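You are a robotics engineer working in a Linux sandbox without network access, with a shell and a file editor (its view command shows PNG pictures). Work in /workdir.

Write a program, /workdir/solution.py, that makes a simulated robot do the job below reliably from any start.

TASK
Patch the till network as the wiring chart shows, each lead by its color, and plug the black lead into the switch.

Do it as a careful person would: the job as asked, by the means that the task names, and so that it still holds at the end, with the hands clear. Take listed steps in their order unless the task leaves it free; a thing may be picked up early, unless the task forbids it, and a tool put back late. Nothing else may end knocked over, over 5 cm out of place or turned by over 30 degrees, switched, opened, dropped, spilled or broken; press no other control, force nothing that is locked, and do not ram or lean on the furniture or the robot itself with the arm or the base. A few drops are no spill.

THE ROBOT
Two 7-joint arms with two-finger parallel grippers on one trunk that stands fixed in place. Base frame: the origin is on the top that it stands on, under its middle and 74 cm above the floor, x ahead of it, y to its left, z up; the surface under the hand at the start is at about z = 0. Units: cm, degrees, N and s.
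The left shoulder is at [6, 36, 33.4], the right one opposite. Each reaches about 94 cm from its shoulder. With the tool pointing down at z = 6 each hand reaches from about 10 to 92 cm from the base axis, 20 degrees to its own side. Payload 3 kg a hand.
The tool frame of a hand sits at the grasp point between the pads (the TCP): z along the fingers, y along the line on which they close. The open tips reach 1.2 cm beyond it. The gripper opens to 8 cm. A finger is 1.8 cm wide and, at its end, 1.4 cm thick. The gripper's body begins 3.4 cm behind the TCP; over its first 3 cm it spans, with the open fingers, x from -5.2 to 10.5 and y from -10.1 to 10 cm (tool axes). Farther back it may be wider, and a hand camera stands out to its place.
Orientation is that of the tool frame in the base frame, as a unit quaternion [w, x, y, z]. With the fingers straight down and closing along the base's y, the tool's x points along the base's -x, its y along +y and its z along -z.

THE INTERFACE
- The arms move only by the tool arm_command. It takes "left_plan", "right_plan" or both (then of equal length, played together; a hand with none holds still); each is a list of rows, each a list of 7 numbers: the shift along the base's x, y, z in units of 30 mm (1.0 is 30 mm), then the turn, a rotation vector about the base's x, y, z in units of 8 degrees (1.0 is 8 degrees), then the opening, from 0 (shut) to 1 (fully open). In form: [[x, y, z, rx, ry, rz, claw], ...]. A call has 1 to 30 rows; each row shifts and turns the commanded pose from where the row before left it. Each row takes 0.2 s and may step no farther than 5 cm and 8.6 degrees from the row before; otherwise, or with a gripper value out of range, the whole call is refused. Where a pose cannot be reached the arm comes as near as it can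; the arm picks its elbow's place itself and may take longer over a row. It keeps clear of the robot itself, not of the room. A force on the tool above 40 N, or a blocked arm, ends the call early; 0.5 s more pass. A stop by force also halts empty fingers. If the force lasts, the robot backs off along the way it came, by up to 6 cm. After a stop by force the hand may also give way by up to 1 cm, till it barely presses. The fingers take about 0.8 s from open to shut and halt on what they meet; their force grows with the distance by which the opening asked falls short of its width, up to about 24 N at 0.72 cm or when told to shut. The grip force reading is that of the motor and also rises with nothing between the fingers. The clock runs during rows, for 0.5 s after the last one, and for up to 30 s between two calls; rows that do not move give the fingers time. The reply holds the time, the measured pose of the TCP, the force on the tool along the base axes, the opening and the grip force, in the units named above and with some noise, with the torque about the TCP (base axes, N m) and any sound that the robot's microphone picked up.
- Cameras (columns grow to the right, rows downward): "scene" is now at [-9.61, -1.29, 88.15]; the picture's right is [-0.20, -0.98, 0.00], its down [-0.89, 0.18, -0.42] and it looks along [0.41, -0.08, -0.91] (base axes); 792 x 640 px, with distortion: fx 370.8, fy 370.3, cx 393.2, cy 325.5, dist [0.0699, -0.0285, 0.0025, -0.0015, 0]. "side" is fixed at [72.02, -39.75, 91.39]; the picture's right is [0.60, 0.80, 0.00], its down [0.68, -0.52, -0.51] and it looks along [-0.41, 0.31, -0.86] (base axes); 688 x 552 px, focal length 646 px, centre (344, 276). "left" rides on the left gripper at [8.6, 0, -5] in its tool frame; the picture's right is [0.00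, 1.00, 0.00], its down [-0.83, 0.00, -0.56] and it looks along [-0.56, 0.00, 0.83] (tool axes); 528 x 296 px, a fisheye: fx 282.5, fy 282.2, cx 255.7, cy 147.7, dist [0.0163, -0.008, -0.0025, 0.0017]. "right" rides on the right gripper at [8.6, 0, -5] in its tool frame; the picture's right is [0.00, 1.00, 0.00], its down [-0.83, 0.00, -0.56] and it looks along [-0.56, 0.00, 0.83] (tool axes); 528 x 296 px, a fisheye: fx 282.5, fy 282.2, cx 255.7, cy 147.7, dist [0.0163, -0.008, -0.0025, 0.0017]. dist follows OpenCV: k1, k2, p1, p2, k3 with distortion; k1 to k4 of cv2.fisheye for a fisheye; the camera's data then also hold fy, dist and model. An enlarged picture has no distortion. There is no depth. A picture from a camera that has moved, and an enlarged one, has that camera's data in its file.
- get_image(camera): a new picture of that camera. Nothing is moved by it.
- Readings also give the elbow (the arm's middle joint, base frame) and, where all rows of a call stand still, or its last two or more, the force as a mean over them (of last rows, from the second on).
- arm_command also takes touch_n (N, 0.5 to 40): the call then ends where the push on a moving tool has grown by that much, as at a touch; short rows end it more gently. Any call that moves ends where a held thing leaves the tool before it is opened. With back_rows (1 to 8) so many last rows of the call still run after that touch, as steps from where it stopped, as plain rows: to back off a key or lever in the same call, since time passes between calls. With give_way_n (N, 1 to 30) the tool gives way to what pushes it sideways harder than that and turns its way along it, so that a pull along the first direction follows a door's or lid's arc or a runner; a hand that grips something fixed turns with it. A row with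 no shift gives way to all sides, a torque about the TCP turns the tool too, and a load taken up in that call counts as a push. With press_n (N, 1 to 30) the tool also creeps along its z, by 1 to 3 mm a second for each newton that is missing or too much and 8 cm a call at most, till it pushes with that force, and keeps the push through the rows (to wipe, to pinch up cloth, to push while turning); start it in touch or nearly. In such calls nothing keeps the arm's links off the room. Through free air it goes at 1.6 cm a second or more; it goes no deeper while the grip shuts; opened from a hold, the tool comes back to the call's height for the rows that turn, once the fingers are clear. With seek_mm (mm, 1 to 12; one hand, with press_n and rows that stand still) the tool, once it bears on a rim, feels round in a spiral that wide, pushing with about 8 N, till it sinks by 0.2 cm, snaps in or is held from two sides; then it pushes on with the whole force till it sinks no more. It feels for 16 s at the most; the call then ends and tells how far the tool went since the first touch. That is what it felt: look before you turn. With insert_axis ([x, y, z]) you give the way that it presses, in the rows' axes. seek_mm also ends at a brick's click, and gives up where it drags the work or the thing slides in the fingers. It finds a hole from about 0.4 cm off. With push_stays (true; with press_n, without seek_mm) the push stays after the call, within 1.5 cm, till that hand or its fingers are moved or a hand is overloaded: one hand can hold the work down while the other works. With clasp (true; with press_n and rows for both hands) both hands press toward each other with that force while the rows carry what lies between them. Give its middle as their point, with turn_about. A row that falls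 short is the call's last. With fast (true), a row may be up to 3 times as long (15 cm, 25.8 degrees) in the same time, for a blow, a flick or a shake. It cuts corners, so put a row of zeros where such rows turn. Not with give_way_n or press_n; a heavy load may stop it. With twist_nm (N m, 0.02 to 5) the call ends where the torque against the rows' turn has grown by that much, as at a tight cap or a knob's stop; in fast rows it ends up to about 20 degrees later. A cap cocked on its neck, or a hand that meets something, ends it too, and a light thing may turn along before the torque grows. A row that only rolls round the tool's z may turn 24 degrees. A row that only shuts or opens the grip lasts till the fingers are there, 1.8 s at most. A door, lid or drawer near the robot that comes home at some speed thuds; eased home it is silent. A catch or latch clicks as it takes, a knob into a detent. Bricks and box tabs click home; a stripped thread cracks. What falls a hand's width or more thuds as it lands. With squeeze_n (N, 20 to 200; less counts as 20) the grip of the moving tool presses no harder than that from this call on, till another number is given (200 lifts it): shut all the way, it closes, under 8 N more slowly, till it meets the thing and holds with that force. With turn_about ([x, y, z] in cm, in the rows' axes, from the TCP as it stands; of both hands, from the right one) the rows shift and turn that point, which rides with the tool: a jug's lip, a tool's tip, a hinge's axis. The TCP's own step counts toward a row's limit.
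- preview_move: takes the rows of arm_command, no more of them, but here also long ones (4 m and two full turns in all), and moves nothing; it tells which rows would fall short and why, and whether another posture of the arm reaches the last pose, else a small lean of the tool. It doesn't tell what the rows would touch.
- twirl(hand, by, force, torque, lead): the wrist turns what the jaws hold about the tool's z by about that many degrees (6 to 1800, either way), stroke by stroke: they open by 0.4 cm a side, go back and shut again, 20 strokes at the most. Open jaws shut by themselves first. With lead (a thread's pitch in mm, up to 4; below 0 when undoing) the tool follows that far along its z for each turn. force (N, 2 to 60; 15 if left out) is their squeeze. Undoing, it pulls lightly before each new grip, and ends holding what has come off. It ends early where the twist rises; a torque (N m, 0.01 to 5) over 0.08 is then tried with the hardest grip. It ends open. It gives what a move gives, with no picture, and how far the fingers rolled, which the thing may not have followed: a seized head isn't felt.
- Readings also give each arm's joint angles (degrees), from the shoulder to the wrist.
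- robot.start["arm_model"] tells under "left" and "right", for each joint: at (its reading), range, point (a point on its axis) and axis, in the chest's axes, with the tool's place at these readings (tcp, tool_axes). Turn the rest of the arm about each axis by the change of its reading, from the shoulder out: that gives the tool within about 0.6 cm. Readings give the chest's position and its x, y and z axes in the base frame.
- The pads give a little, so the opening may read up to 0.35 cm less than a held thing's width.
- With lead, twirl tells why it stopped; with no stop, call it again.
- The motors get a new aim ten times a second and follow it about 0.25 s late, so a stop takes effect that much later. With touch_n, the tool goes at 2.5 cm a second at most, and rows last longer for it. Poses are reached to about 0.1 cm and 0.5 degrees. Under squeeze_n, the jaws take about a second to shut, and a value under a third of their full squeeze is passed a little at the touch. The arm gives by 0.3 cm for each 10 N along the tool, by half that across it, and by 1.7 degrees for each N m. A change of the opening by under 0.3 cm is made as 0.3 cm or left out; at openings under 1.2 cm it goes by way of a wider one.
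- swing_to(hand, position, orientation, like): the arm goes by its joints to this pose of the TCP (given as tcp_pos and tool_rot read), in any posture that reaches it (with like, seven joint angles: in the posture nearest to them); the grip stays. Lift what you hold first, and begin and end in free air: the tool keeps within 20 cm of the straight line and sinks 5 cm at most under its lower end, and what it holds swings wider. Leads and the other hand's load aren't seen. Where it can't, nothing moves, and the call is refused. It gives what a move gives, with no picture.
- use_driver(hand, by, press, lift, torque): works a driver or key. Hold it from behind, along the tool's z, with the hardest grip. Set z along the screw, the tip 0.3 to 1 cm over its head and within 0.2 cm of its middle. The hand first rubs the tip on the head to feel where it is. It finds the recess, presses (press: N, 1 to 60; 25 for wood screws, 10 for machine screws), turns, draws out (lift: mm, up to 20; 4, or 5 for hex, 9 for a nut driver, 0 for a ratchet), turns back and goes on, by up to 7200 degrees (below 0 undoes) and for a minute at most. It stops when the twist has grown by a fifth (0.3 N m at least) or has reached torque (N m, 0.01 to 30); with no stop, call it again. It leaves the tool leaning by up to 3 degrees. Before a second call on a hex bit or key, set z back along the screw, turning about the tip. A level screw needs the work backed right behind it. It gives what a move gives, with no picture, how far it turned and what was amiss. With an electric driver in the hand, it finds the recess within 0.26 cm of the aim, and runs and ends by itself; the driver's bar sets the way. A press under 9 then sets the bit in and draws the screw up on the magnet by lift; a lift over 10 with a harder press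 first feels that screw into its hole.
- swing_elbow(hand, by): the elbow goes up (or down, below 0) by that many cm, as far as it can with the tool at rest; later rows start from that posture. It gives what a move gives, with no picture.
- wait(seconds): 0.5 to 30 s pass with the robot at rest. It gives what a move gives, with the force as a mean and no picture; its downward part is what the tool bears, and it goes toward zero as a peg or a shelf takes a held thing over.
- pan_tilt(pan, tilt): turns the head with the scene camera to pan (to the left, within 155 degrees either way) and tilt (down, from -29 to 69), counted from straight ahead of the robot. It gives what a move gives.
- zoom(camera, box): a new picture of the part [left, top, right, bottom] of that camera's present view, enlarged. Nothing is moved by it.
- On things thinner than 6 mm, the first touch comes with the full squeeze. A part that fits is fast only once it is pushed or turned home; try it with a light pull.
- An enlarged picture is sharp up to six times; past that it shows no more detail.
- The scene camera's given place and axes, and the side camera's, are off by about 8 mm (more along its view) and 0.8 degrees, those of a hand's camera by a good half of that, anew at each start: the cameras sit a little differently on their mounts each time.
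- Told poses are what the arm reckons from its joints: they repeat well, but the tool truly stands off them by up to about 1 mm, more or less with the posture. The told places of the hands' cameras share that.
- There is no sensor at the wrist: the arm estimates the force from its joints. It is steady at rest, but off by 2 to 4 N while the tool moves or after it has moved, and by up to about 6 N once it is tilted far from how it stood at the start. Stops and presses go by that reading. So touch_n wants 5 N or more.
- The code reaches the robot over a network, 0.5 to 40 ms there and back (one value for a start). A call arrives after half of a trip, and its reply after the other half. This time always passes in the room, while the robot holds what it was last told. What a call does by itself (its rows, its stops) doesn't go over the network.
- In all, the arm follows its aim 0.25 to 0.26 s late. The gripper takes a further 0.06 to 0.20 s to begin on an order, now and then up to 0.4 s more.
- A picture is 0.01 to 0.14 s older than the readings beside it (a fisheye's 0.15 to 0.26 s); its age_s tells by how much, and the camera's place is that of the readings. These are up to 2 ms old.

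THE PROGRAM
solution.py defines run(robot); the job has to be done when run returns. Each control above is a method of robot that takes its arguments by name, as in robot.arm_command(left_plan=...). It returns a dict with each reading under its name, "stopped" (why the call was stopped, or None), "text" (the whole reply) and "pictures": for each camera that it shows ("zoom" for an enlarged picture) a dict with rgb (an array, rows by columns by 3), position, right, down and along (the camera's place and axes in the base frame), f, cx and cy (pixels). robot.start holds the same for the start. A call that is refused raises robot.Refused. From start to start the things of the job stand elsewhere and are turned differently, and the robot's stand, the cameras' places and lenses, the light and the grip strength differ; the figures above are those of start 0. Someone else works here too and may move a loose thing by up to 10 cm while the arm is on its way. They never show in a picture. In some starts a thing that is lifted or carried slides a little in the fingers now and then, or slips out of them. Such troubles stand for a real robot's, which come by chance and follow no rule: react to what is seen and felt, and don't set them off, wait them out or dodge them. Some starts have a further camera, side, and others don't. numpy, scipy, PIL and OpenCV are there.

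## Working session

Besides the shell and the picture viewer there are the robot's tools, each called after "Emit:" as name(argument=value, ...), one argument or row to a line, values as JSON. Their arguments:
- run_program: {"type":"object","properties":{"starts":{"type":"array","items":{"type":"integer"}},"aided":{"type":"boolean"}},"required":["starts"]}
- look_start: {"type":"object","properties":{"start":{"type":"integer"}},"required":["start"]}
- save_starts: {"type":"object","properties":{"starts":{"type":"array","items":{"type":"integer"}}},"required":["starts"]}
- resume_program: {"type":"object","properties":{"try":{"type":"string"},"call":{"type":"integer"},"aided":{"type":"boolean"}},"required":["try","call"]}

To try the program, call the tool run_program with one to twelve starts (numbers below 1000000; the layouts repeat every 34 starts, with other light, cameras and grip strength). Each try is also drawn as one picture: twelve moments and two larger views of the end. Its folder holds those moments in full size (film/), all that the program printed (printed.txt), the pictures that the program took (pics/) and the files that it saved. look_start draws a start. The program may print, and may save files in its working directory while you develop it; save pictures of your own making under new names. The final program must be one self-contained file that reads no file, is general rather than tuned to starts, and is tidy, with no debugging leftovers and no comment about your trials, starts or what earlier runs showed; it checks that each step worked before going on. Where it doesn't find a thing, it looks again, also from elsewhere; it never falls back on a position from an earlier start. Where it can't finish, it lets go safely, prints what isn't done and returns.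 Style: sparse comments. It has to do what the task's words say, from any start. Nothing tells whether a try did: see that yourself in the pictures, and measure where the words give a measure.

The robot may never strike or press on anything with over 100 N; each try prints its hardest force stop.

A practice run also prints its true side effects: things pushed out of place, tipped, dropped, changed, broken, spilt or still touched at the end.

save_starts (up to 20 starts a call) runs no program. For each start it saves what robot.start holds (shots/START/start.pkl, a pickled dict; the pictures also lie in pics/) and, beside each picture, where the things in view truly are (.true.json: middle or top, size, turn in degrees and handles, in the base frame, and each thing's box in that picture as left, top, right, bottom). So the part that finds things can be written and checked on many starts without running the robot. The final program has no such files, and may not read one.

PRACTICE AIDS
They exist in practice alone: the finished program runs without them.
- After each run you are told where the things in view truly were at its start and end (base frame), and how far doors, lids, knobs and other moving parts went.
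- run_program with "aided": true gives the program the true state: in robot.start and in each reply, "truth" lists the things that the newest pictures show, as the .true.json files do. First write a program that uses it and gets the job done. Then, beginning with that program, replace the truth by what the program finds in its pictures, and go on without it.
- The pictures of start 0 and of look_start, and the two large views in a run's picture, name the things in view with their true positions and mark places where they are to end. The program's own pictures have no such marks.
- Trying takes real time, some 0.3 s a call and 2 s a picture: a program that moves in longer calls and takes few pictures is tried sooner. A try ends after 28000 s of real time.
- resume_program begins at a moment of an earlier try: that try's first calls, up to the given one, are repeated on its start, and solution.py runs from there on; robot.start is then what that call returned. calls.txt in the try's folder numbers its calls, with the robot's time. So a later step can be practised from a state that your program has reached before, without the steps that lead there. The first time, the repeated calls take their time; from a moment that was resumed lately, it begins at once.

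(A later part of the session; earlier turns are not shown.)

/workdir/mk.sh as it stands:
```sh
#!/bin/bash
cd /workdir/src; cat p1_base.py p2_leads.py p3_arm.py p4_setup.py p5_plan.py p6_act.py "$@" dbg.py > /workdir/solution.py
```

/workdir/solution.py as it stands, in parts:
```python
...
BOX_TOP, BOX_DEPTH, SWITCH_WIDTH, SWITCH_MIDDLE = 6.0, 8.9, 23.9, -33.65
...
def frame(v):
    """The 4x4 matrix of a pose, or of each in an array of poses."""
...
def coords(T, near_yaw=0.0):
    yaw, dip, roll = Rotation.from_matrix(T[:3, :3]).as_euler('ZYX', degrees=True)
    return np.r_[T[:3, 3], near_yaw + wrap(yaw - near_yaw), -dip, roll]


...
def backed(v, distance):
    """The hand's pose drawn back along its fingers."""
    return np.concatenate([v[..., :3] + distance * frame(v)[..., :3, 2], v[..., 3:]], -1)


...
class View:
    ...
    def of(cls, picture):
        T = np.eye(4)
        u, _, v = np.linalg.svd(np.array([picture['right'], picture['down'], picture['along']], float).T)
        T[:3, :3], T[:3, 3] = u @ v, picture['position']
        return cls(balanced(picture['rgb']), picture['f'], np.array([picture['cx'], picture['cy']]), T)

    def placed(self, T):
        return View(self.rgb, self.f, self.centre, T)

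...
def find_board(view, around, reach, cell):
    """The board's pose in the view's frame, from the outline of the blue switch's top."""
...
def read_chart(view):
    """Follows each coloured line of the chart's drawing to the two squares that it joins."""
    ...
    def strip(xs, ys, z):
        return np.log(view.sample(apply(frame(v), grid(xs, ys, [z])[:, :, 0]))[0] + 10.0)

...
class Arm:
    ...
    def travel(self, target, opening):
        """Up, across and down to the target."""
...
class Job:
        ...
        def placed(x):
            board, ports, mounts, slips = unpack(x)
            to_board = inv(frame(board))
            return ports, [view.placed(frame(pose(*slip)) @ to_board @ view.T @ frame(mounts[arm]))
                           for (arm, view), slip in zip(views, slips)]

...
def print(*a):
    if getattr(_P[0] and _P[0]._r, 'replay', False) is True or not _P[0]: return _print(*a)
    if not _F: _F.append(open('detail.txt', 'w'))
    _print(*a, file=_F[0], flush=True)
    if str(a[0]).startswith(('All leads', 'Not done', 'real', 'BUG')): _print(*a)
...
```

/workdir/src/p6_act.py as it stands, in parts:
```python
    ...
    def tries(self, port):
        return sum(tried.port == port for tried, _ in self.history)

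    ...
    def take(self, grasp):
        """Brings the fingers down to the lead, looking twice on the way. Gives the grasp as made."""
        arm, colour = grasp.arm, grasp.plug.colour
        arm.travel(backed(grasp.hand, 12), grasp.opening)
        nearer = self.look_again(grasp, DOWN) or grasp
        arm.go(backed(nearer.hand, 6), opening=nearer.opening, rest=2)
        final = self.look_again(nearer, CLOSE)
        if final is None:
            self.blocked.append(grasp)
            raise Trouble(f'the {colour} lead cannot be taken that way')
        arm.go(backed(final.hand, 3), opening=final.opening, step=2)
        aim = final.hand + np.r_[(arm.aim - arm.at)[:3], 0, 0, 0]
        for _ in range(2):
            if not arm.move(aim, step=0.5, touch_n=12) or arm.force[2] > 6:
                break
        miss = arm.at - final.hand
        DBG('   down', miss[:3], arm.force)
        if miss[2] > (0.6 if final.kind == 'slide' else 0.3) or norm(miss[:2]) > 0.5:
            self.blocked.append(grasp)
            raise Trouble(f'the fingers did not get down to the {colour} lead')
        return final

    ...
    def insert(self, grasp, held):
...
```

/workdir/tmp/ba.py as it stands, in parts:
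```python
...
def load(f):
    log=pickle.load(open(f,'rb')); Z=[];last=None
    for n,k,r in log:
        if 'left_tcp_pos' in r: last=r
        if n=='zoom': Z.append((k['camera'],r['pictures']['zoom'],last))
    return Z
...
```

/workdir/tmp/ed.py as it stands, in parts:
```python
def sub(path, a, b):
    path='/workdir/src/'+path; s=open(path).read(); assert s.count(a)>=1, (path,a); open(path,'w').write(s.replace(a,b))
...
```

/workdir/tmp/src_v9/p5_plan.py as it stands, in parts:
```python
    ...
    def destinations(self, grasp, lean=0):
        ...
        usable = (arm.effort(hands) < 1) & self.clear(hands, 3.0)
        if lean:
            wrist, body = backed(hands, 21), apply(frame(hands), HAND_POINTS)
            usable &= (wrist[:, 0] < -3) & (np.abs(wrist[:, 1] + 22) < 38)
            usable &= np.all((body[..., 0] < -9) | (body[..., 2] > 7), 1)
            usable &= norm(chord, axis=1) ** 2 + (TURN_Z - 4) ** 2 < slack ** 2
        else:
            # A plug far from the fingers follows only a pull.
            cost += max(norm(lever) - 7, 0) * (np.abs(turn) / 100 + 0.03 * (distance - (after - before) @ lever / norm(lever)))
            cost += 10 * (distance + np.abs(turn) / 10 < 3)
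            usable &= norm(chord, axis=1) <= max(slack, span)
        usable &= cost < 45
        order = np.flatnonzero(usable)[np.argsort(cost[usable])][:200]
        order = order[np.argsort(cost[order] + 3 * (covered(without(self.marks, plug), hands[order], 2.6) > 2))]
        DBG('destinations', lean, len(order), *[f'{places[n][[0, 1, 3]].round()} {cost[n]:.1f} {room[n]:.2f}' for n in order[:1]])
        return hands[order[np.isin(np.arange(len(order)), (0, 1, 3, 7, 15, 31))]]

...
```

View /workdir/tmp/a.png

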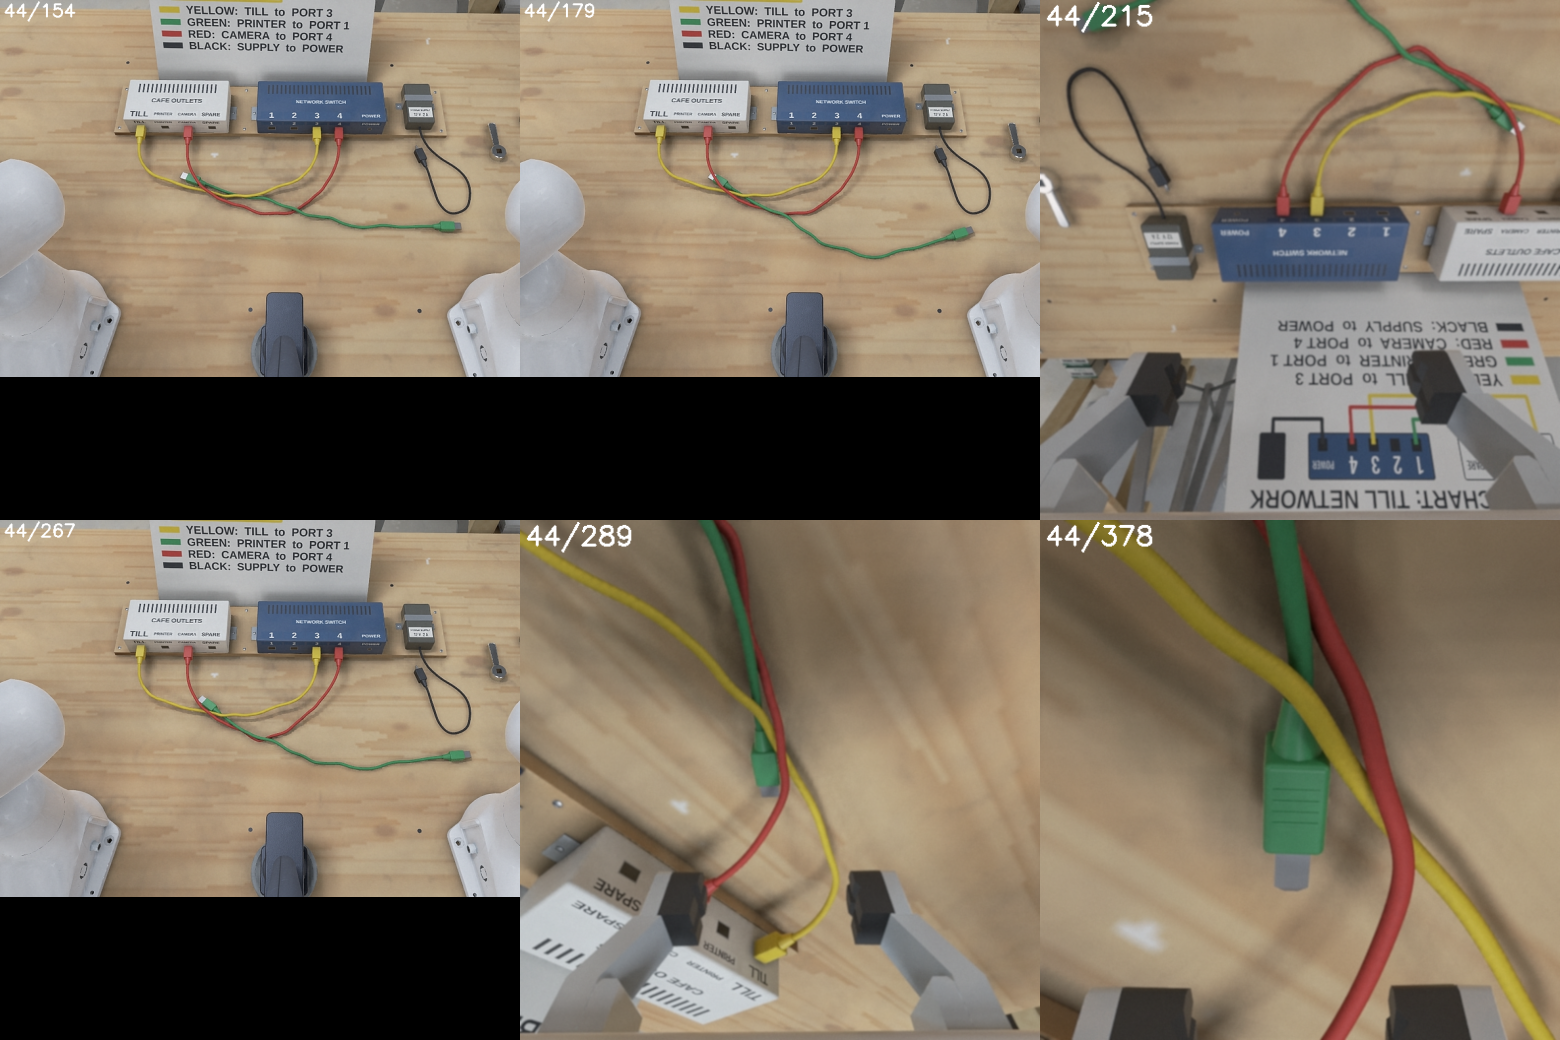

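```bash
cd /workdir; python3 - <<'E'
import sys; sys.path.insert(0,'tmp')
from ed import *
sub('p5_plan.py',"""            cost += max(norm(lever) - 7, 0) * (np.abs(turn) / 100 + 0.03 * (distance - (after - before) @ lever / norm(lever)))
""","""            sideways = np.abs(turn) / 100 + 0.03 * (distance - (after - before) @ lever / norm(lever))
            cost += max(norm(lever) - 7, 0) * sideways * min(1 + self.tries(port), 4)
""")
sub('p6_act.py',"""        arm.travel(backed(grasp.hand, 12), grasp.opening)
""","""        self.blocked.append(grasp)
        arm.travel(backed(grasp.hand, 12), grasp.opening)
        self.blocked.pop()
""")
E
./mk.sh
cat > tmp/chart_lib.py <<'E'
import sys,glob,pickle; sys.path.insert(0,'tmp'); sys.path.insert(0,'.')
import solution as S, numpy as np
out={}
for d in sorted(glob.glob('runs/0*_start*')):
    if d[5:8] not in('017','024','029','034','035'): continue
    L=pickle.load(open(d+'/log.pkl','rb'))[:12]
    z=[list(r['pictures'].values())[0] for n,k,r in L if n in('zoom','get_image') and k['camera']=='scene']
    out[d[5:]]=z
pickle.dump(out,open('tmp/charts.pkl','wb'))
E
python3 tmp/chart_lib.py
cat > tmp/t_chart.py <<'E'
import sys,glob,pickle; sys.path.insert(0,'tmp'); sys.path.insert(0,'.')
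import solution as S, numpy as np, cv2
from solution import *
rng=np.random.default_rng(0); want={'yellow':[0,6],'green':[1,4],'red':[2,7]}
for run,z in pickle.load(open('tmp/charts.pkl','rb')).items():
    b=find_board(View.of(z[0]),(30,0),75,0.3); v=View.of(z[1]); s=find_board(v.placed(inv(frame(b))@v.T),(4,SWITCH_MIDDLE),20,0.08); B=frame(b)@frame(s)
    res=''
    for p in z[2:]:
        for blur,noise,gain in ((0,0,1),(1.5,0,1),(2.5,0,1),(0,8,1),(0,0,0.7),(0,0,1.25)):
            im=p['rgb'].astype(float)*gain
            if blur: im=cv2.GaussianBlur(im,(0,0),blur)
            im=np.clip(im+noise*rng.normal(size=im.shape),0,255).astype(np.uint8)
            v=View.of(dict(p,rgb=im)); w=read_chart(v.placed(inv(B)@v.T)); res+='.' if w==want else '-' if w is None else 'X'
        res+=' '
    if res.strip('. '): print(run,res,coords(B)[[0,1,3]].round())
E
python3 tmp/t_chart.py
```

```text
017_start10 ..-...  [38. 27.  0.]
017_start17 ..-...  [39. 18.  0.]
017_start18 ..-...  [40. 39.  0.]
017_start2 ..-...  [39. 16.  0.]
017_start24 ..-...  [38. 27.  0.]
017_start27 ..-...  [32. 37.  0.]
017_start4 ..-...  [35. 31. -1.]
017_start8 ..-...  [40. 57.  0.]
017_start9 ..-...  [35. 27.  0.]
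024_start16 ..-...  [42. 37. -0.]
024_start19 ..-...  [40. 17. -0.]
024_start4 ..-...  [35. 31. -1.]
024_start9 ..-...  [35. 27.  0.]
029_start20 ..-...  [39. 27.  1.]
029_start21 ..-...  [35. 22.  1.]
029_start22 ..-...  [40. 27.  1.]
029_start30 ..-...  [40. 31.  0.]
034_start35 ..-...  [39. 22.  0.]
034_start36 ..-...  [40. 18.  0.]
034_start38 ..-...  [34. 31.  0.]
034_start40 ..-...  [39. 28.  0.]
034_start42 ..-...  [38. 56.  1.]
034_start48 ..-...  [39. 26.  0.]
034_start50 ..-...  [40. 39.  1.]
035_start49 ..-...  [37. 28.  2.]
035_start51 ..-...  [39. 17. -1.]
035_start52 ..-...  [38. 37.  1.]
035_start70 ..-...  [40. 17.  0.]
```

```bash
cd /workdir && cat mk.sh && wc -l src/*.py && ls runs | tail -20 && grep -n "DBG\|TRUTH" src/p*.py | wc -l
```

```text
#!/bin/bash
cd /workdir/src; cat p1_base.py p2_leads.py p3_arm.py p4_setup.py p5_plan.py p6_act.py "$@" dbg.py > /workdir/solution.py
   46 src/dbg.py
  286 src/p1_base.py
  313 src/p2_leads.py
  248 src/p3_arm.py
  181 src/p4_setup.py
  214 src/p5_plan.py
  404 src/p6_act.py
   16 src/st.py
    9 src/x1.py
   32 src/x2.py
   43 src/x3.py
   38 src/x4.py
   42 src/x5.py
    8 src/x6.py
 1880 total
034_start38
034_start39
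034_start40
034_start41
034_start42
034_start47
034_start48
034_start50
035_start43
035_start44
035_start45
035_start46
035_start49
035_start51
035_start52
035_start53
035_start54
035_start55
035_start70
035_start75
18
```

```bash
cd /workdir && cat src/p1_base.py
```

```text
"""Patches the till network as its wiring chart shows, then plugs the black lead into the switch.

Poses are [x, y, z, yaw, pitch, roll] in cm and degrees. Unless named otherwise they are in the
board's frame: origin on the bench under the TILL port, x into the boxes, y to the left, z up.
A plug's frame sits where its nose leaves its body, x along the nose. A hand's frame sits at the
TCP, x away from its camera, z up its fingers.
"""
from collections import Counter
from dataclasses import dataclass, replace
from itertools import product

import cv2
import numpy as np
from numpy.linalg import inv, norm
from scipy import ndimage as ndi
from scipy.optimize import least_squares
from scipy.spatial import cKDTree
from scipy.spatial.transform import Rotation

PATCH_COLOURS = ('yellow', 'green', 'red')
COLOURS = PATCH_COLOURS + ('black',)
PORT_NAMES = ('TILL', 'PRINTER', 'CAMERA', 'SPARE', 'PORT 1', 'PORT 2', 'PORT 3', 'PORT 4', 'POWER')
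PORTS = np.array([[0.0, -y, 3.4] for y in (0, 4.4, 8.8, 13.2, 24.4, 28.6, 32.8, 37.0, 42.8)])
OUTLETS, SWITCH, POWER = range(0, 4), range(4, 9), 8
BOX_TOP, BOX_DEPTH, SWITCH_WIDTH, SWITCH_MIDDLE = 6.0, 8.9, 23.9, -33.65
CHART_FOOT, CHART_SLOPE = 12.6, 55.0

# Solid things as x range, y range and height: the board, the outlets, the switch, the supply, the chart.
SOLIDS = [(-0.1, 11, -58, 5.8, 1.2), (0, 8.9, -16.2, 2.8, 6), (0, 8.9, -45.6, -21.7, 6),
          (1.3, 9.6, -55.1, -50.2, 5), (12, 35, -70, 25, 27)]
SUPPLY_EXIT, BLACK_LENGTH, PATCH_LENGTH = np.array([0.9, -52.5, 2.5]), 36.0, 49.5
BODY, TAIL, PATCH_NOSE, BLACK_NOSE, CABLE, FLAT = 2.48, -3.73, 1.3, 1.0, 0.5, 0.3
GRIP_X, CARRY_Z, CLEAR_Z, TURN_Z, CARRY_PITCH, SNAG = -1.6, 6.5, 11.0, 18.0, 12.0, 15.0

# Hand camera zooms in degrees: to the right of its axis, below it, and the width.
WIDE, NEAR, DOWN, CLOSE = (0, 0, 81), (0, 0, 59), (0, -12, 61), (0, 0, 41)
PARK_REACH, PARK_AZIMUTH, PARK_Z, TRAVEL_Z = 40.0, 42.0, 38.0, 33.0
WOOD, GLARE = (0.13, 0.2), 0.1
FLIP = np.diag([-1.0, 1.0, -1.0])


class Trouble(Exception):
    """A step did not work."""


# ---------------------------------------------------------------- geometry

def wrap(angle):
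    return (angle + 180.0) % 360.0 - 180.0


def heading(angle):
    angle = np.radians(angle)
    return np.stack([np.cos(angle), np.sin(angle)], -1)


def bearing(v):
    return np.degrees(np.arctan2(v[..., 1], v[..., 0]))


def pose(x=0.0, y=0.0, z=0.0, yaw=0.0, pitch=0.0, roll=0.0):
    return np.stack(np.broadcast_arrays(x, y, z, yaw, pitch, roll), -1).astype(float)


def frame(v):
    """The 4x4 matrix of a pose, or of each in an array of poses."""
    T = np.zeros(v.shape[:-1] + (4, 4))
    angles = (v[..., 3:] * [1, -1, 1]).reshape(-1, 3)
    T[..., :3, :3] = Rotation.from_euler('ZYX', angles, degrees=True).as_matrix().reshape(T[..., :3, :3].shape)
    T[..., :3, 3], T[..., 3, 3] = v[..., :3], 1.0
    return T


def coords(T, near_yaw=0.0):
    yaw, dip, roll = Rotation.from_matrix(T[:3, :3]).as_euler('ZYX', degrees=True)
    return np.r_[T[:3, 3], near_yaw + wrap(yaw - near_yaw), -dip, roll]


def apply(T, points):
    shift = T[..., None, :3, 3] if T.ndim > 2 else T[:3, 3]
    return np.asarray(points) @ np.swapaxes(T[..., :3, :3], -1, -2) + shift


def backed(v, distance):
    """The hand's pose drawn back along its fingers."""
    return np.concatenate([v[..., :3] + distance * frame(v)[..., :3, 2], v[..., 3:]], -1)


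def grid(xs, ys, zs):
    return np.stack(np.meshgrid(xs, ys, zs, indexing='ij'), -1).astype(float)


def combinations(*options):
    return [axis.ravel() for axis in np.meshgrid(*options, indexing='ij')]


def block(xs, ys, zs):
    return grid(xs, ys, zs).reshape(-1, 3)


def sub_peak(values):
    i = int(np.clip(np.argmax(values), 1, len(values) - 2))
    bend = values[i - 1] - 2 * values[i] + values[i + 1]
    return i + (np.clip(0.5 * (values[i - 1] - values[i + 1]) / bend, -1, 1) if bend < 0 else 0)


# ---------------------------------------------------------------- pictures

@dataclass
class View:
    rgb: np.ndarray
    f: float
    centre: np.ndarray
    T: np.ndarray

    @classmethod
    def of(cls, picture):
        T = np.eye(4)
        u, _, v = np.linalg.svd(np.array([picture['right'], picture['down'], picture['along']], float).T)
        T[:3, :3], T[:3, 3] = u @ v, picture['position']
        return cls(balanced(picture['rgb']), picture['f'], np.array([picture['cx'], picture['cy']]), T)

    def placed(self, T):
        return View(self.rgb, self.f, self.centre, T)

    def above_fingers(self):
        """The part of a hand's picture that the fingers do not reach into."""
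        return View(self.rgb[:int(self.centre[1] + 0.3 * self.f)], self.f, self.centre, self.T)

    def project(self, points):
        local = (points - self.T[:3, 3]) @ self.T[:3, :3]
        return self.f * local[..., :2] / np.maximum(local[..., 2:], 1e-3) + self.centre

    def behind(self, point, z):
        """Where the line of sight through the point comes down to that height."""
        ray = point - self.T[:3, 3]
        return point[:2] + ray[:2] * (z - point[2]) / ray[2]

    def scale(self, point):
        """Pixels per cm at that point."""
        return self.f / ((point - self.T[:3, 3]) @ self.T[:3, 2])

    def shows(self, pixels, margin=2):
        return np.all((pixels > margin) & (pixels < np.array(self.rgb.shape[1::-1]) - 1 - margin), -1)

    def sample(self, points):
        """The picture at a 2-D grid of points, and where it has them in view."""
        pixels = np.clip(self.project(points), -9, 9999).astype(np.float32)
        image = cv2.remap(self.rgb, pixels[..., 0], pixels[..., 1], cv2.INTER_LINEAR,
                          borderMode=cv2.BORDER_REPLICATE)
        return image, self.shows(pixels)


def balanced(rgb):
    """The picture without its camera's colour cast, judged by its warmest large area, the bench's wood."""
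    log = np.log(cv2.blur(rgb, (5, 5))[::4, ::4].reshape(-1, 3) + 8.0)
    casts = -np.diff(log) - WOOD
    casts = casts[np.all(np.abs(casts) < 0.2, 1) & (log[:, 0] > 4.3)]
    if len(casts) < 0.1 * len(log):
        return rgb
    warm, gold = np.median(casts[np.abs(casts.sum(1) - np.percentile(casts.sum(1), 85)) < 0.08], 0)
    return np.clip((rgb + 8.0) * np.exp([-warm, 0, gold]) - 7.5, 0, 255).astype(np.uint8)


def tint(rgb, colour, shaded=False):
    """Positive where the picture has that colour."""
    smooth = cv2.GaussianBlur(rgb.astype(np.float32), (0, 0), 0.8)
    log = np.log(smooth + 8)
    warm, gold = log[..., 0] - log[..., 1], log[..., 1] - log[..., 2]
    if colour == 'red':
        return np.minimum(warm - 0.42, warm - gold - 0.25)
    if colour == 'green':
        return 2 * np.minimum(-warm - 0.15, gold + 0.02)
    if colour == 'yellow':
        return np.minimum(gold - 1.5 * warm - 0.33, 2 * (warm + 0.1))
    if colour == 'blue':
        return np.minimum(-warm - gold - 0.3, -gold - 0.1)
    if colour == 'grey':
        return 0.22 - np.abs(warm) - np.abs(gold)
    wood = np.abs(warm + gold - sum(WOOD)) < 0.12
    darkness = (np.median(log[..., 0][wood]) if wood.any() else 5.0) - log.max(-1)
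    # Where black plastic mirrors the light it is a bluish grey, hardly darker than the wood.
    least = 0.6 if shaded else np.interp(warm + gold, [-0.07, 0.1], [0.13, 0.4])
    return np.minimum(darkness - least, 0.205 + 0.07 * np.clip(darkness, 0, 1.6) - np.abs(warm) - np.abs(gold))


def blobs(mask):
    """The mask's connected parts as arrays of (row, column), largest first."""
    labels, _ = ndi.label(mask, np.ones((3, 3)))
    parts = [np.argwhere(labels[box] == n + 1) + [box[0].start, box[1].start]
             for n, box in enumerate(ndi.find_objects(labels))]
    return sorted(parts, key=len, reverse=True)


def find_board(view, around, reach, cell):
    """The board's pose in the view's frame, from the outline of the blue switch's top."""
    steps = np.arange(-reach, reach, cell)
    points = grid(around[0] + steps, around[1] + steps, [BOX_TOP])[:, :, 0]
    image, seen = view.sample(points)
    gap = np.ones((int(1.2 / cell) | 1,) * 2, np.uint8)
    mask = cv2.morphologyEx(((tint(image, 'blue') > 0) & seen).astype(np.uint8), cv2.MORPH_CLOSE, gap)
    found = []
    for part in blobs(cv2.morphologyEx(mask, cv2.MORPH_OPEN, gap))[:6]:
        xy = points[part[:, 0], part[:, 1], :2]
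        middle, size, angle = cv2.minAreaRect(xy.astype(np.float32))
        if not (21 < max(size) < 29 and 7.5 < min(size) < 15 and len(xy) * cell ** 2 > 0.7 * np.prod(size)):
            continue
        yaw = angle + (90 if size[0] > size[1] else 0)
        if heading(yaw) @ (middle - view.T[:2, 3]) < 0:
            yaw += 180
        ahead, left = heading(yaw), heading(yaw + 90)
        # The front and end faces are blue too, so only the back strip of the top is measured.
        back = np.percentile(xy @ ahead, 99) + 0.1
        ends = np.percentile((xy @ left)[xy @ ahead > back - 1.5], [1, 99])
        camera = view.T[:2, 3] @ left
        side = (ends.mean() if ends[0] < camera < ends[1] else
                ends[0] + SWITCH_WIDTH / 2 - 0.2 if camera > ends[1] else ends[1] - SWITCH_WIDTH / 2 + 0.2)
        origin = (back - BOX_DEPTH) * ahead + (side - SWITCH_MIDDLE) * left
        found.append((norm(middle - view.T[:2, 3]), pose(*origin, 0, wrap(yaw))))
    return min(found, key=lambda item: item[0])[1] if found else None


def find_port(view, place, search, is_round):
    """Where the port's dark opening shows on the face, within `search` cm of `place`."""
    cell, run = 0.02, (9 if is_round else 35)
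    half_w, half_h = (16, 16) if is_round else (32, 23)
    slack = 5 if search > 1 else 3
    edge_room = slack + 4
    spare = int(search / cell) + edge_room
    ys, zs = (-cell * np.arange(-n - spare, n + spare + 1) for n in (half_w, half_h))
    image, _ = view.sample(place + grid([0], ys, zs)[0].transpose(1, 0, 2))
    grey = np.log(image.mean(2) + 10)
    across = ndi.uniform_filter1d(ndi.gaussian_filter(grey, 1.5, order=(0, 1)), run, 0)
    down = ndi.uniform_filter1d(ndi.gaussian_filter(grey, 1.5, order=(1, 0)), run, 1)
    sides = [np.roll(ndi.maximum_filter1d(sign * edge, 2 * slack + 1, axis), -sign * half, axis)
             for edge, axis, half in ((across, 1, half_w), (down, 0, half_h)) for sign in (-1, 1)]
    top, left = half_h + edge_room, half_w + edge_room
    score = ndi.gaussian_filter(np.min(sides, 0), 1.5)[top:-top, left:-left]
    if score.max() < 0.02:
        return None
    i, j = np.add(np.unravel_index(score.argmax(), score.shape), (top, left))

    def middle(line, at, half):
        starts = {sign: at + sign * half - edge_room for sign in (-1, 1)}
        return np.mean([n + sub_peak(sign * line[n:n + 2 * edge_room + 1]) for sign, n in starts.items()])

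    found = place + [0, ys[0] - cell * middle(across[i], j, half_w), zs[0] - cell * middle(down[:, j], i, half_h)]
    return found if view.shows(view.project(found), 0.7 * view.scale(found)) else None


def read_chart(view):
    """Follows each coloured line of the chart's drawing to the two squares that it joins."""
    cell = 0.08
    up, across = np.arange(36, 8, -cell), np.arange(25, -65, -cell)
    run, rise = heading(CHART_SLOPE)
    points = np.stack(np.broadcast_arrays(CHART_FOOT + run * up[:, None], across, rise * up[:, None]), -1)
    image, seen = view.sample(points)
    panels = [p for p in blobs((tint(image, 'blue') > 0) & seen)[:4] if 12 < np.ptp(p[:, 1]) * cell < 20]
    if not panels:
        return None
    panel = panels[0]
    top, bottom, width = panel[:, 0].min(), panel[:, 0].max(), np.ptp(panel[:, 1])
    first, last = max(int(panel[:, 1].min() - 1.15 * width), 0), panel[:, 1].max()
    drawing = image[top:int(bottom + 0.4 * width), first:last]
    tips = {}
    for colour in PATCH_COLOURS:
        line = [p for p in blobs(tint(drawing, colour) > 0) if len(p) > 60]
        if not line:
            return None
        line = np.concatenate(line)
        outlet_side = line[:, 1] < panel[:, 1].min() - first
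        if outlet_side.all() or not outlet_side.any():
            return None
        tips[colour] = [p[p[:, 0] <= p[:, 0].min() + 3].mean(0) for p in (line[outlet_side], line[~outlet_side])]
    rows, columns = np.concatenate(list(tips.values())).T
    every = np.arange(drawing.shape[1])
    level = np.polyval(np.polyfit(columns, rows, 1), every) - 0.022 * width
    profile = ndi.map_coordinates(drawing[..., 2].astype(float), [level, every], order=1)
    dark = profile < 0.7 * np.median(image[panel[:, 0], panel[:, 1], 2])
    squares = np.array(sorted(p[:, 1].mean() for p in blobs(dark[None]) if len(p) > 0.05 * width))
    if len(squares) != len(PORTS):
        return None
    wiring = {colour: [int(np.abs(squares - tip[1]).argmin()) for tip in ends] for colour, ends in tips.items()}
    used = sum(wiring.values(), [])
    fits = np.abs(squares[used] - columns).max() < 0.04 * width and len(set(used) - {POWER}) == len(used)
    return wiring if fits and all(a in OUTLETS and b in SWITCH for a, b in wiring.values()) else None
```

```bash
cd /workdir && cat src/p2_leads.py
```

```text
# ---------------------------------------------------------------- plugs and leads

def plug_hulls():
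    """A plug's rounded body and its tapered sleeve, as points on two convex hulls."""
    rounding, corner = 0.14, block([0, 1], [0, 1], [0, 1])[1:]
    corner = np.array([BODY / 2, 0.743, 0.71]) - rounding + rounding * corner / norm(corner, axis=1, keepdims=True)
    body = (block([-1, 1], [-1, 1], [-1, 1])[:, None] * corner).reshape(-1, 3) - [BODY / 2, 0, 0]
    ring = heading(np.arange(0, 360, 15))
    return body, np.concatenate([np.c_[np.full(len(ring), x), r * ring] for x, r in ((-BODY, 0.54), (TAIL, 0.32))])


PLUG_HULLS = plug_hulls()


def outline(view, v):
    """Points of the plug, in its own frame, that lie on its silhouette, and their normals in the picture."""
    hulls, rims = [], []
    for part in PLUG_HULLS:
        pixels = view.project(apply(frame(v), part)).astype(np.float32)
        order = cv2.convexHull(pixels, returnPoints=False).ravel()
        ring = part[np.r_[order, order[0]]]
        along = np.r_[0, np.cumsum(norm(np.diff(ring, axis=0), axis=1))]
        rims.append(np.stack([np.interp(np.arange(0, along[-1], 0.1), along, axis) for axis in ring.T], 1))
        hulls.append(pixels[order])
    points, normals = [], []
    for rim, other in zip(rims, hulls[::-1]):
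        pixels = view.project(apply(frame(v), rim))
        free = np.array([cv2.pointPolygonTest(other, tuple(map(float, pixel)), False) < 0 for pixel in pixels])
        free &= rim[:, 0] > TAIL + 0.1
        points.append(rim[free])
        normals.append(heading(bearing(np.roll(pixels, -1, 0) - np.roll(pixels, 1, 0)) - 90)[free])
    return np.concatenate(points), np.concatenate(normals)


def softened(error):
    return np.sign(error) * np.sqrt(np.log1p(error ** 2))


def fit_plug(view, colour, prior, spread, shifts=((0, 0, 0, 0, 0, 0),), held=False):
    """Fits the plug's silhouette to its colour. Gives its pose and the share of outline that matches."""
    mask = (tint(view.rgb, colour, shaded=held) > (0 if colour == 'black' else -GLARE)).astype(np.uint8)
    inside, outside = (cv2.distanceTransform(m, cv2.DIST_L2, cv2.DIST_MASK_PRECISE) for m in (mask, 1 - mask))
    field = cv2.GaussianBlur(np.clip(outside - inside, -300, 300), (0, 0), 1.0) / view.scale(prior[:3])

    def rim(v):
        points = outline(view, v)[0]
        # The sides of the black plug do not show against the pads.
        return points[np.abs(points[:, 1]) < 0.56] if held and colour == 'black' else points

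    def gaps(v, points):
        pixels = view.project(apply(frame(v), points))
        return ndi.map_coordinates(field, pixels.T[::-1], order=1, mode='constant', cval=1.0)

    def cost(v, points, soft):
        return np.r_[softened(gaps(v, points) / soft), (v - prior) / spread]

    best = None
    for shift in shifts:
        v = prior + shift
        for soft in (0.25, 0.08, 0.04):
            v = least_squares(cost, v, x_scale=[1, 1, 1, 30, 30, 30], args=(rim(v), soft), max_nfev=25).x
        match = np.mean(np.abs(gaps(v, rim(v))) < 0.06)
        if best is None or match > best[1] + 0.03:
            best = v, match
        if match > 0.85:
            break
    return sharpen_fit(view, best[0], prior, spread), best[1]


def sharpen_fit(view, v, prior, spread):
    """Moves the outline to where the picture is half way from the colour inside it to that outside."""
    image, scale = cv2.GaussianBlur(view.rgb.astype(np.float32), (0, 0), 0.7), view.scale(v[:3])

    def cost(v, points, edges, normals, weights):
        gaps = np.sum((view.project(apply(frame(v), points)) - edges) * normals, 1) / scale
        return np.r_[weights * softened(gaps / 0.025), (v - prior) / spread]

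    for reach in (0.16, 0.12, 0.09):
        points, normals = outline(view, v)
        pixels, offsets = view.project(apply(frame(v), points)), np.linspace(-1, 1, 21) * max(reach * scale, 4)
        cuts = (pixels[:, None] + offsets[:, None] * normals[:, None]).astype(np.float32)
        cuts = cv2.remap(image, cuts[..., 0], cuts[..., 1], cv2.INTER_LINEAR, borderMode=cv2.BORDER_REPLICATE)
        outer = cuts[:, -3:].mean(1)
        contrast = cuts[:, :3].mean(1) - outer
        share = np.einsum('nkc,nc->nk', cuts - outer[:, None], contrast) / (np.sum(contrast ** 2, 1)[:, None] + 1)
        edges = pixels + normals * (2 * np.clip(share, 0, 1).mean(1, keepdims=True) - 1) * offsets[-1]
        weights = np.clip(norm(contrast, axis=1) / 20 - 1, 0, 1)
        v = least_squares(cost, v, x_scale=[1, 1, 1, 30, 30, 30], args=(points, edges, normals, weights), max_nfev=25).x
    return v


def fit_held(view, colour, guess):
    """Fits the plug between the fingers, in the hand's frame."""
    shifts = [pose(), pose(-0.5), pose(0.5), pose(pitch=15), pose(pitch=-15), pose(z=-0.5), pose(1.0), pose(-1.0)]
    held, match = fit_plug(view, colour, guess * [1, 0, 1, 0, 1, 1], [0.3, 0.1, 0.2, 1.5, 6, 5], shifts, held=True)
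    # The picture tells distance poorly, so only a large slide along the plug is believed.
    ray = held[:3] - view.T[:3, 3]
    held[:3] -= ray / ray[0] * np.clip(held[0] - guess[0], -0.25, 0.55)
    return sharpen_fit(view, held, held, [0.002, 0.1, 0.2, 1.0, 2, 2]), match


def on_its_side(view, v):
    """Whether a patch plug has the ribs and the narrow nose of its side face on top."""
    def strip(xs, ys, z):
        return np.log(view.sample(apply(frame(v), grid(xs, ys, [z])[:, :, 0]))[0] + 10.0)

    xs = np.arange(-2.05, -0.45, 0.02)
    shade = strip(xs, np.arange(-0.4, 0.41, 0.03), 0.71).mean((1, 2))
    ripple = shade - ndi.gaussian_filter1d(shade, 5, mode='nearest')
    ribs = np.abs(np.exp(2j * np.pi * xs / np.arange(0.25, 0.36, 0.02)[:, None]) @ ripple).max() / len(xs)
    nose = strip(np.arange(0.6, 1.05, 0.03), np.arange(-0.9, 0.91, 0.02), 0.47).mean(0)
    edges = ndi.maximum_filter1d(norm(ndi.gaussian_filter1d(nose, 1.2, axis=0, order=1), axis=1), 3) + 0.002
    middles = np.arange(40, 51)
    narrow, wide = (np.max(edges[middles - half] * edges[middles + half]) for half in (21, 29))
    return abs(v[5]) < 15 and 1000 * ribs + np.log(narrow / wide) > 4


@dataclass
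class Plug:
    colour: str
    pose: np.ndarray
    cable: np.ndarray
    hidden: int = 0
    heights: np.ndarray = None

    @property
    def line(self):
        """The cable with its heights; flat on the bench unless they were measured."""
        return np.c_[self.cable, np.full(len(self.cable), FLAT) if self.heights is None else self.heights]


def cable_steps(colour):
    return int(2 * (BLACK_LENGTH + TAIL if colour == 'black' else PATCH_LENGTH + 2 * TAIL))


def hidden_end(colour, cable):
    """Where the plug would lie if the cable, as far as it was traced, ran straight on."""
    yaw, hidden = bearing(cable[-1] - cable[-6]), max(1, cable_steps(colour) - len(cable))
    rest = cable[-1] + 0.5 * np.arange(hidden, 0, -1)[:, None] * heading(yaw)
    return Plug(colour, pose(*(rest[0] - TAIL * heading(yaw)), 0.7, yaw), np.r_[rest, cable[::-1]], hidden)


def joined(plug, trace):
    """The plug with its cable bridged, where that was lost, to the trace from the lead's other end."""
    near = plug.cable[:max(len(plug.cable) - 3, 1)]
    far = trace[:max(min(len(trace) - 3, cable_steps(plug.colour) - len(near) - 10), 0)]
    gap = round(2 * norm(far[-1] - near[-1])) if len(far) else np.inf
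    if len(near) + gap + len(far) > cable_steps(plug.colour) + 10:
        return plug
    return replace(plug, cable=np.r_[near, np.linspace(near[-1], far[-1], gap + 1)[1:-1], far[::-1]])


def lie(port):
    """Which way a lead runs along the board towards that port."""
    return 90 if port in OUTLETS or port == POWER else -90


def wound(plug, port, tied, keep_loops):
    """The plug with its yaw so counted that turning it to 0, into the port, leaves no loop in the cable."""
    whole = len(plug.cable) > 60 and not keep_loops
    line, usual = plug.cable[:-8:3] if whole else plug.cable[:1], lie(port) * (1.5 if whole and tied else 1)
    yaws = np.unwrap(np.r_[plug.pose[3], bearing(-np.diff(line, axis=0))], period=360)
    return replace(plug, pose=plug.pose + pose(yaw=usual + wrap(yaws[-1] - usual) - yaws[-1]))


def followed(view, plug):
    """The plug with its cable moved to where this picture shows it. Its width there tells how high it arches."""
    line, camera, offsets = plug.line, view.T[:3, 3], np.arange(-5, 5.01, 0.02)
    across = np.c_[heading(bearing(np.gradient(plug.cable, axis=0)) + 90), np.zeros(len(line))]
    pixels = view.project(line[:, None] + across[:, None] * offsets[:, None])
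    cuts = ndi.map_coordinates(tint(view.rgb, plug.colour), np.moveaxis(pixels, -1, 0)[::-1], order=1, cval=1) > 0
    found = []
    for step, (cut, shown) in enumerate(zip(cuts, view.shows(pixels))):
        runs = [offsets[run[:, 1]] for run in blobs(cut[None]) if 12 < len(run) < 80 and shown[run[:, 1]].all()]
        if runs and step > plug.hidden:
            run = min(runs, key=lambda run: abs(run.mean()))
            found.append((step, run.mean(), np.ptp(run) + 0.02))
    if len(found) < 6:
        return None
    steps, shift, width = ndi.median_filter(np.transpose(found), (1, 5), mode='nearest')
    steps = steps.astype(int)
    rays = line[steps] + across[steps] * shift[:, None] - camera
    normals = np.cross(rays, np.gradient(rays, axis=0))
    width *= np.abs(np.sum(normals * across[steps], 1)) / norm(normals, axis=1)
    heights = camera[2] + rays[:, 2] * CABLE / width
    heights = np.interp(heights, [1.3, 2, 8], [FLAT, 2, 8]) if plug.colour != 'black' else line[steps, 2]
    heights = ndi.gaussian_filter1d(heights, 1.5, mode='nearest')
    points = camera + rays * ((heights - camera[2]) / rays[:, 2])[:, None]
    steps, kept = np.unique(cKDTree(plug.cable).query(points[:, :2])[1], return_index=True)
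    moves = points[kept] - line[steps]
    line += np.stack([np.interp(np.arange(len(line)), steps, move) for move in moves.T], 1)
    return replace(plug, pose=plug.pose + pose(*moves[0, :2]), cable=line[:, :2], heights=line[:, 2])


class Bench:
    """The leads that one picture shows, seen from straight above."""

    def __init__(self, view, xs, ys, cell, plugged):
        self.cell, self.corner = cell, np.array([xs[0], ys[0]])
        points = grid(np.arange(*xs, cell), np.arange(*ys, cell), [0.6])[:, :, 0]
        pixels = view.project(points)
        seen = view.shows(pixels) & ~((points[..., 0] > 0.2) & (np.abs(points[..., 1] + 26.1) < 32.5))
        tints = {colour: ndi.map_coordinates(tint(view.rgb, colour), np.moveaxis(pixels, -1, 0)[::-1], order=1)
                 for colour in COLOURS + ('grey',)}
        # Wide grey areas are the robot itself.
        tints['black'][ndi.maximum_filter(ndi.minimum_filter(tints['grey'] > 0, int(3.5 / cell)), int(4.5 / cell))] = -1
        masks = {colour: (tints[colour] > 0) & seen for colour in COLOURS}
        # The blurred edge between green and wood looks yellow, and the shade beside a lead black.
        masks['yellow'] &= ~ndi.maximum_filter(masks['green'], 3)
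        masks['black'] &= ~ndi.maximum_filter(np.any([masks[c] for c in PATCH_COLOURS], 0), int(0.7 / cell) | 1)
        masks['black'] &= norm(points[..., :2] - SUPPLY_EXIT[:2], axis=-1) < BLACK_LENGTH
        self.masks = {colour: mask.astype(np.float32) for colour, mask in masks.items()}
        self.cord = ((tints['black'] > -0.1) & seen).astype(np.float32)
        self.shown = view.shows(pixels).astype(np.float32)
        self.plugs = {colour: self.find_plugs(colour) for colour in COLOURS}
        masks['black'] &= (points[..., 0] < -1.8) | (points[..., 1] < -47)
        marks, nose = [], block(np.arange(0, 1.2, cell), np.arange(-0.5, 0.55, cell), [0])
        for n, colour in enumerate(COLOURS):
            mask = ndi.binary_opening(masks[colour], np.ones((2, 2)))
            tall = ndi.uniform_filter(self.masks[colour], int(1.1 / cell) | 1) > 0.85
            tall = ndi.maximum_filter(tall, int(1.4 / cell) | 1) | ((points[..., 0] > -9) & (colour in plugged))
            marks.append(np.c_[points[mask][:, :2], tall[mask], np.full(mask.sum(), n)])
            marks += [np.c_[apply(frame(plug.pose), nose)[:, :2], np.tile([1, n], (len(nose), 1))] for plug in self.plugs[colour]]
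        self.marks = np.concatenate(marks)

    def at(self, image, xy, order=0):
        return ndi.map_coordinates(image, np.moveaxis((xy - self.corner) / self.cell, -1, 0), order=order)

    def find_plugs(self, colour):
        """The plugs of that colour, best first."""
        own = self.masks[colour]
        # Where another lead lies on top, it is taken as half likely to hide this one.
        mask = np.maximum(own, 0.5 * np.max([self.masks[c] for c in PATCH_COLOURS], 0))
        dense = ndi.uniform_filter(mask, int(1.5 / self.cell) | 1) > 0.62
        dense &= ndi.uniform_filter(own, int(1.5 / self.cell) | 1) > 0.3
        stride = max(1, round(0.15 / self.cell))
        middles = np.argwhere(dense[::stride, ::stride]) * stride * self.cell + self.corner
        if not len(middles):
            return []
        middles = middles[::1 + len(middles) // 3000]
        half = BODY / 2
        regions = [(0.7, block(np.linspace(0.2 - half, half - 0.2, 6), [-0.55, -0.2, 0.2, 0.55], [0])),
                   (0.3, block(-half - np.linspace(0.3, 1.8, 6), [0], [0])),
                   (-0.35, block(half + np.linspace(0.45, 1.2, 3), [-0.4, 0, 0.4], [0])),
                   (-0.35, block(np.linspace(-half, half, 5), [-1.3, 1.3], [0])),
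                   (-0.3, block(-half - np.linspace(0.6, 1.4, 3), [-0.85, 0.85], [0]))]
        yaws = np.arange(-180, 180, 5.0)
        score = sum(weight * self.at(mask if weight > 0 else own,
                                     middles[:, None, None] + apply(frame(pose(yaw=yaws)), region)[..., :2]).mean(2)
                    for weight, region in regions)
        found = []
        while score.max() > 0.66 and len(found) < 6:
            i = score.max(1).argmax()
            near = norm(middles - middles[i], axis=1) < 2.2
            rows, columns = np.nonzero((score > score.max() - 0.03) & near[:, None])
            yaw = bearing(heading(yaws[columns]).mean(0))
            front = middles[rows].mean(0) + half * heading(yaw)
            cable = self.trace(colour, front + TAIL * heading(yaw), yaw + 180)
            if len(cable) > 3 or not self.at(self.shown, front[None] + (TAIL - 2.5) * heading(yaw))[0]:
                found.append((score.max() + 0.01 * min(len(cable), 40), Plug(colour, pose(*front, 0.7, yaw), cable)))
            score[near] = 0
        return [plug for _, plug in sorted(found, key=lambda item: -item[0])]

    def trace(self, colour, start, yaw):
        """Follows a cable in steps of 0.5 cm, across short gaps."""
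        soft = ndi.gaussian_filter(self.cord if colour == 'black' else self.masks[colour], 0.22 / self.cell)
        turns, points, gap = np.arange(-24.0, 25, 3), [start], 0
        while len(points) < cable_steps(colour) and gap < 8:
            ahead = points[-1] + heading(yaw + turns)[:, None] * np.array([0.6, 1.1, 1.6])[:, None]
            score = self.at(soft, ahead, 1).mean(1) - 0.001 * np.abs(turns)
            gap = gap + 1 if score.max() < 0.2 else 0
            yaw += 0 if gap else turns[score.argmax()]
            points.append(points[-1] + 0.5 * heading(yaw))
        return np.array(points[:len(points) - gap])


def without(marks, plug):
    """The marks (x, y, tall, colour) of all but this plug and its cable."""
    local = apply(inv(frame(plug.pose * [1, 1, 0, 1, 0, 0])), marks[:, :3] * [1, 1, 0])
    body = (np.abs(local[:, 0] + 1.3) < 3.3) & (np.abs(local[:, 1]) < 1.6)
    cable = cKDTree(plug.cable).query(marks[:, :2], distance_upper_bound=0.9)[0] < 0.9
    colours = np.array(COLOURS)[marks[:, 3].astype(int)]
    return marks[~((body | cable) & (colours == plug.colour) | body & (colours == 'black'))]


def covered(marks, hands, half_width, half_length=1.0):
    """How many marks lie under or between the fingers, for each pose."""
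    counts = np.zeros(len(hands), int)
    if len(marks):
        near = cKDTree(marks[:, :2]).query_ball_point(hands[:, :2], np.hypot(half_length, half_width))
        for n, hand in enumerate(hands):
            along, across = np.abs(heading(hand[3] + np.array([0, 90])) @ (marks[near[n], :2] - hand[:2]).T)
            counts[n] = np.sum((along < half_length) & (across < half_width))
    return counts


def crowding(counts):
    """The cost of so many marks under the fingers."""
    return np.where(counts < 3, 0, 14 + np.minimum(counts / 3, 16))


def finger_points(opening):
    pads = block([-0.9, 0.9], [opening / 2, opening / 2 + 1.4], [-1.2, 0.8])
    shanks = np.concatenate([block([-1, 1], [opening / 2 + 1.4 + 0.42 * (z - 0.8)], [z]) for z in (1.5, 2.2, 2.9)])
    return np.concatenate([np.r_[pads, shanks] * [1, side, 1] for side in (-1, 1)])


HAND_POINTS = np.concatenate([
    block([-2.4, 2.4], np.linspace(-10.1, 10.1, 31), [3.4]), block([-1.2, 0, 1.2], [-10.1, 10.1], [3.4]),
    block([-3.2, 3.2], np.linspace(-10.3, 10.3, 11), [5.0]), block([3.4, 4.4, 5.4], [-1.6, 0, 1.6], [4.4]),
    block([-7.4, -9.2, -11.0], [-2.2, 2.2], [3.4])])
```

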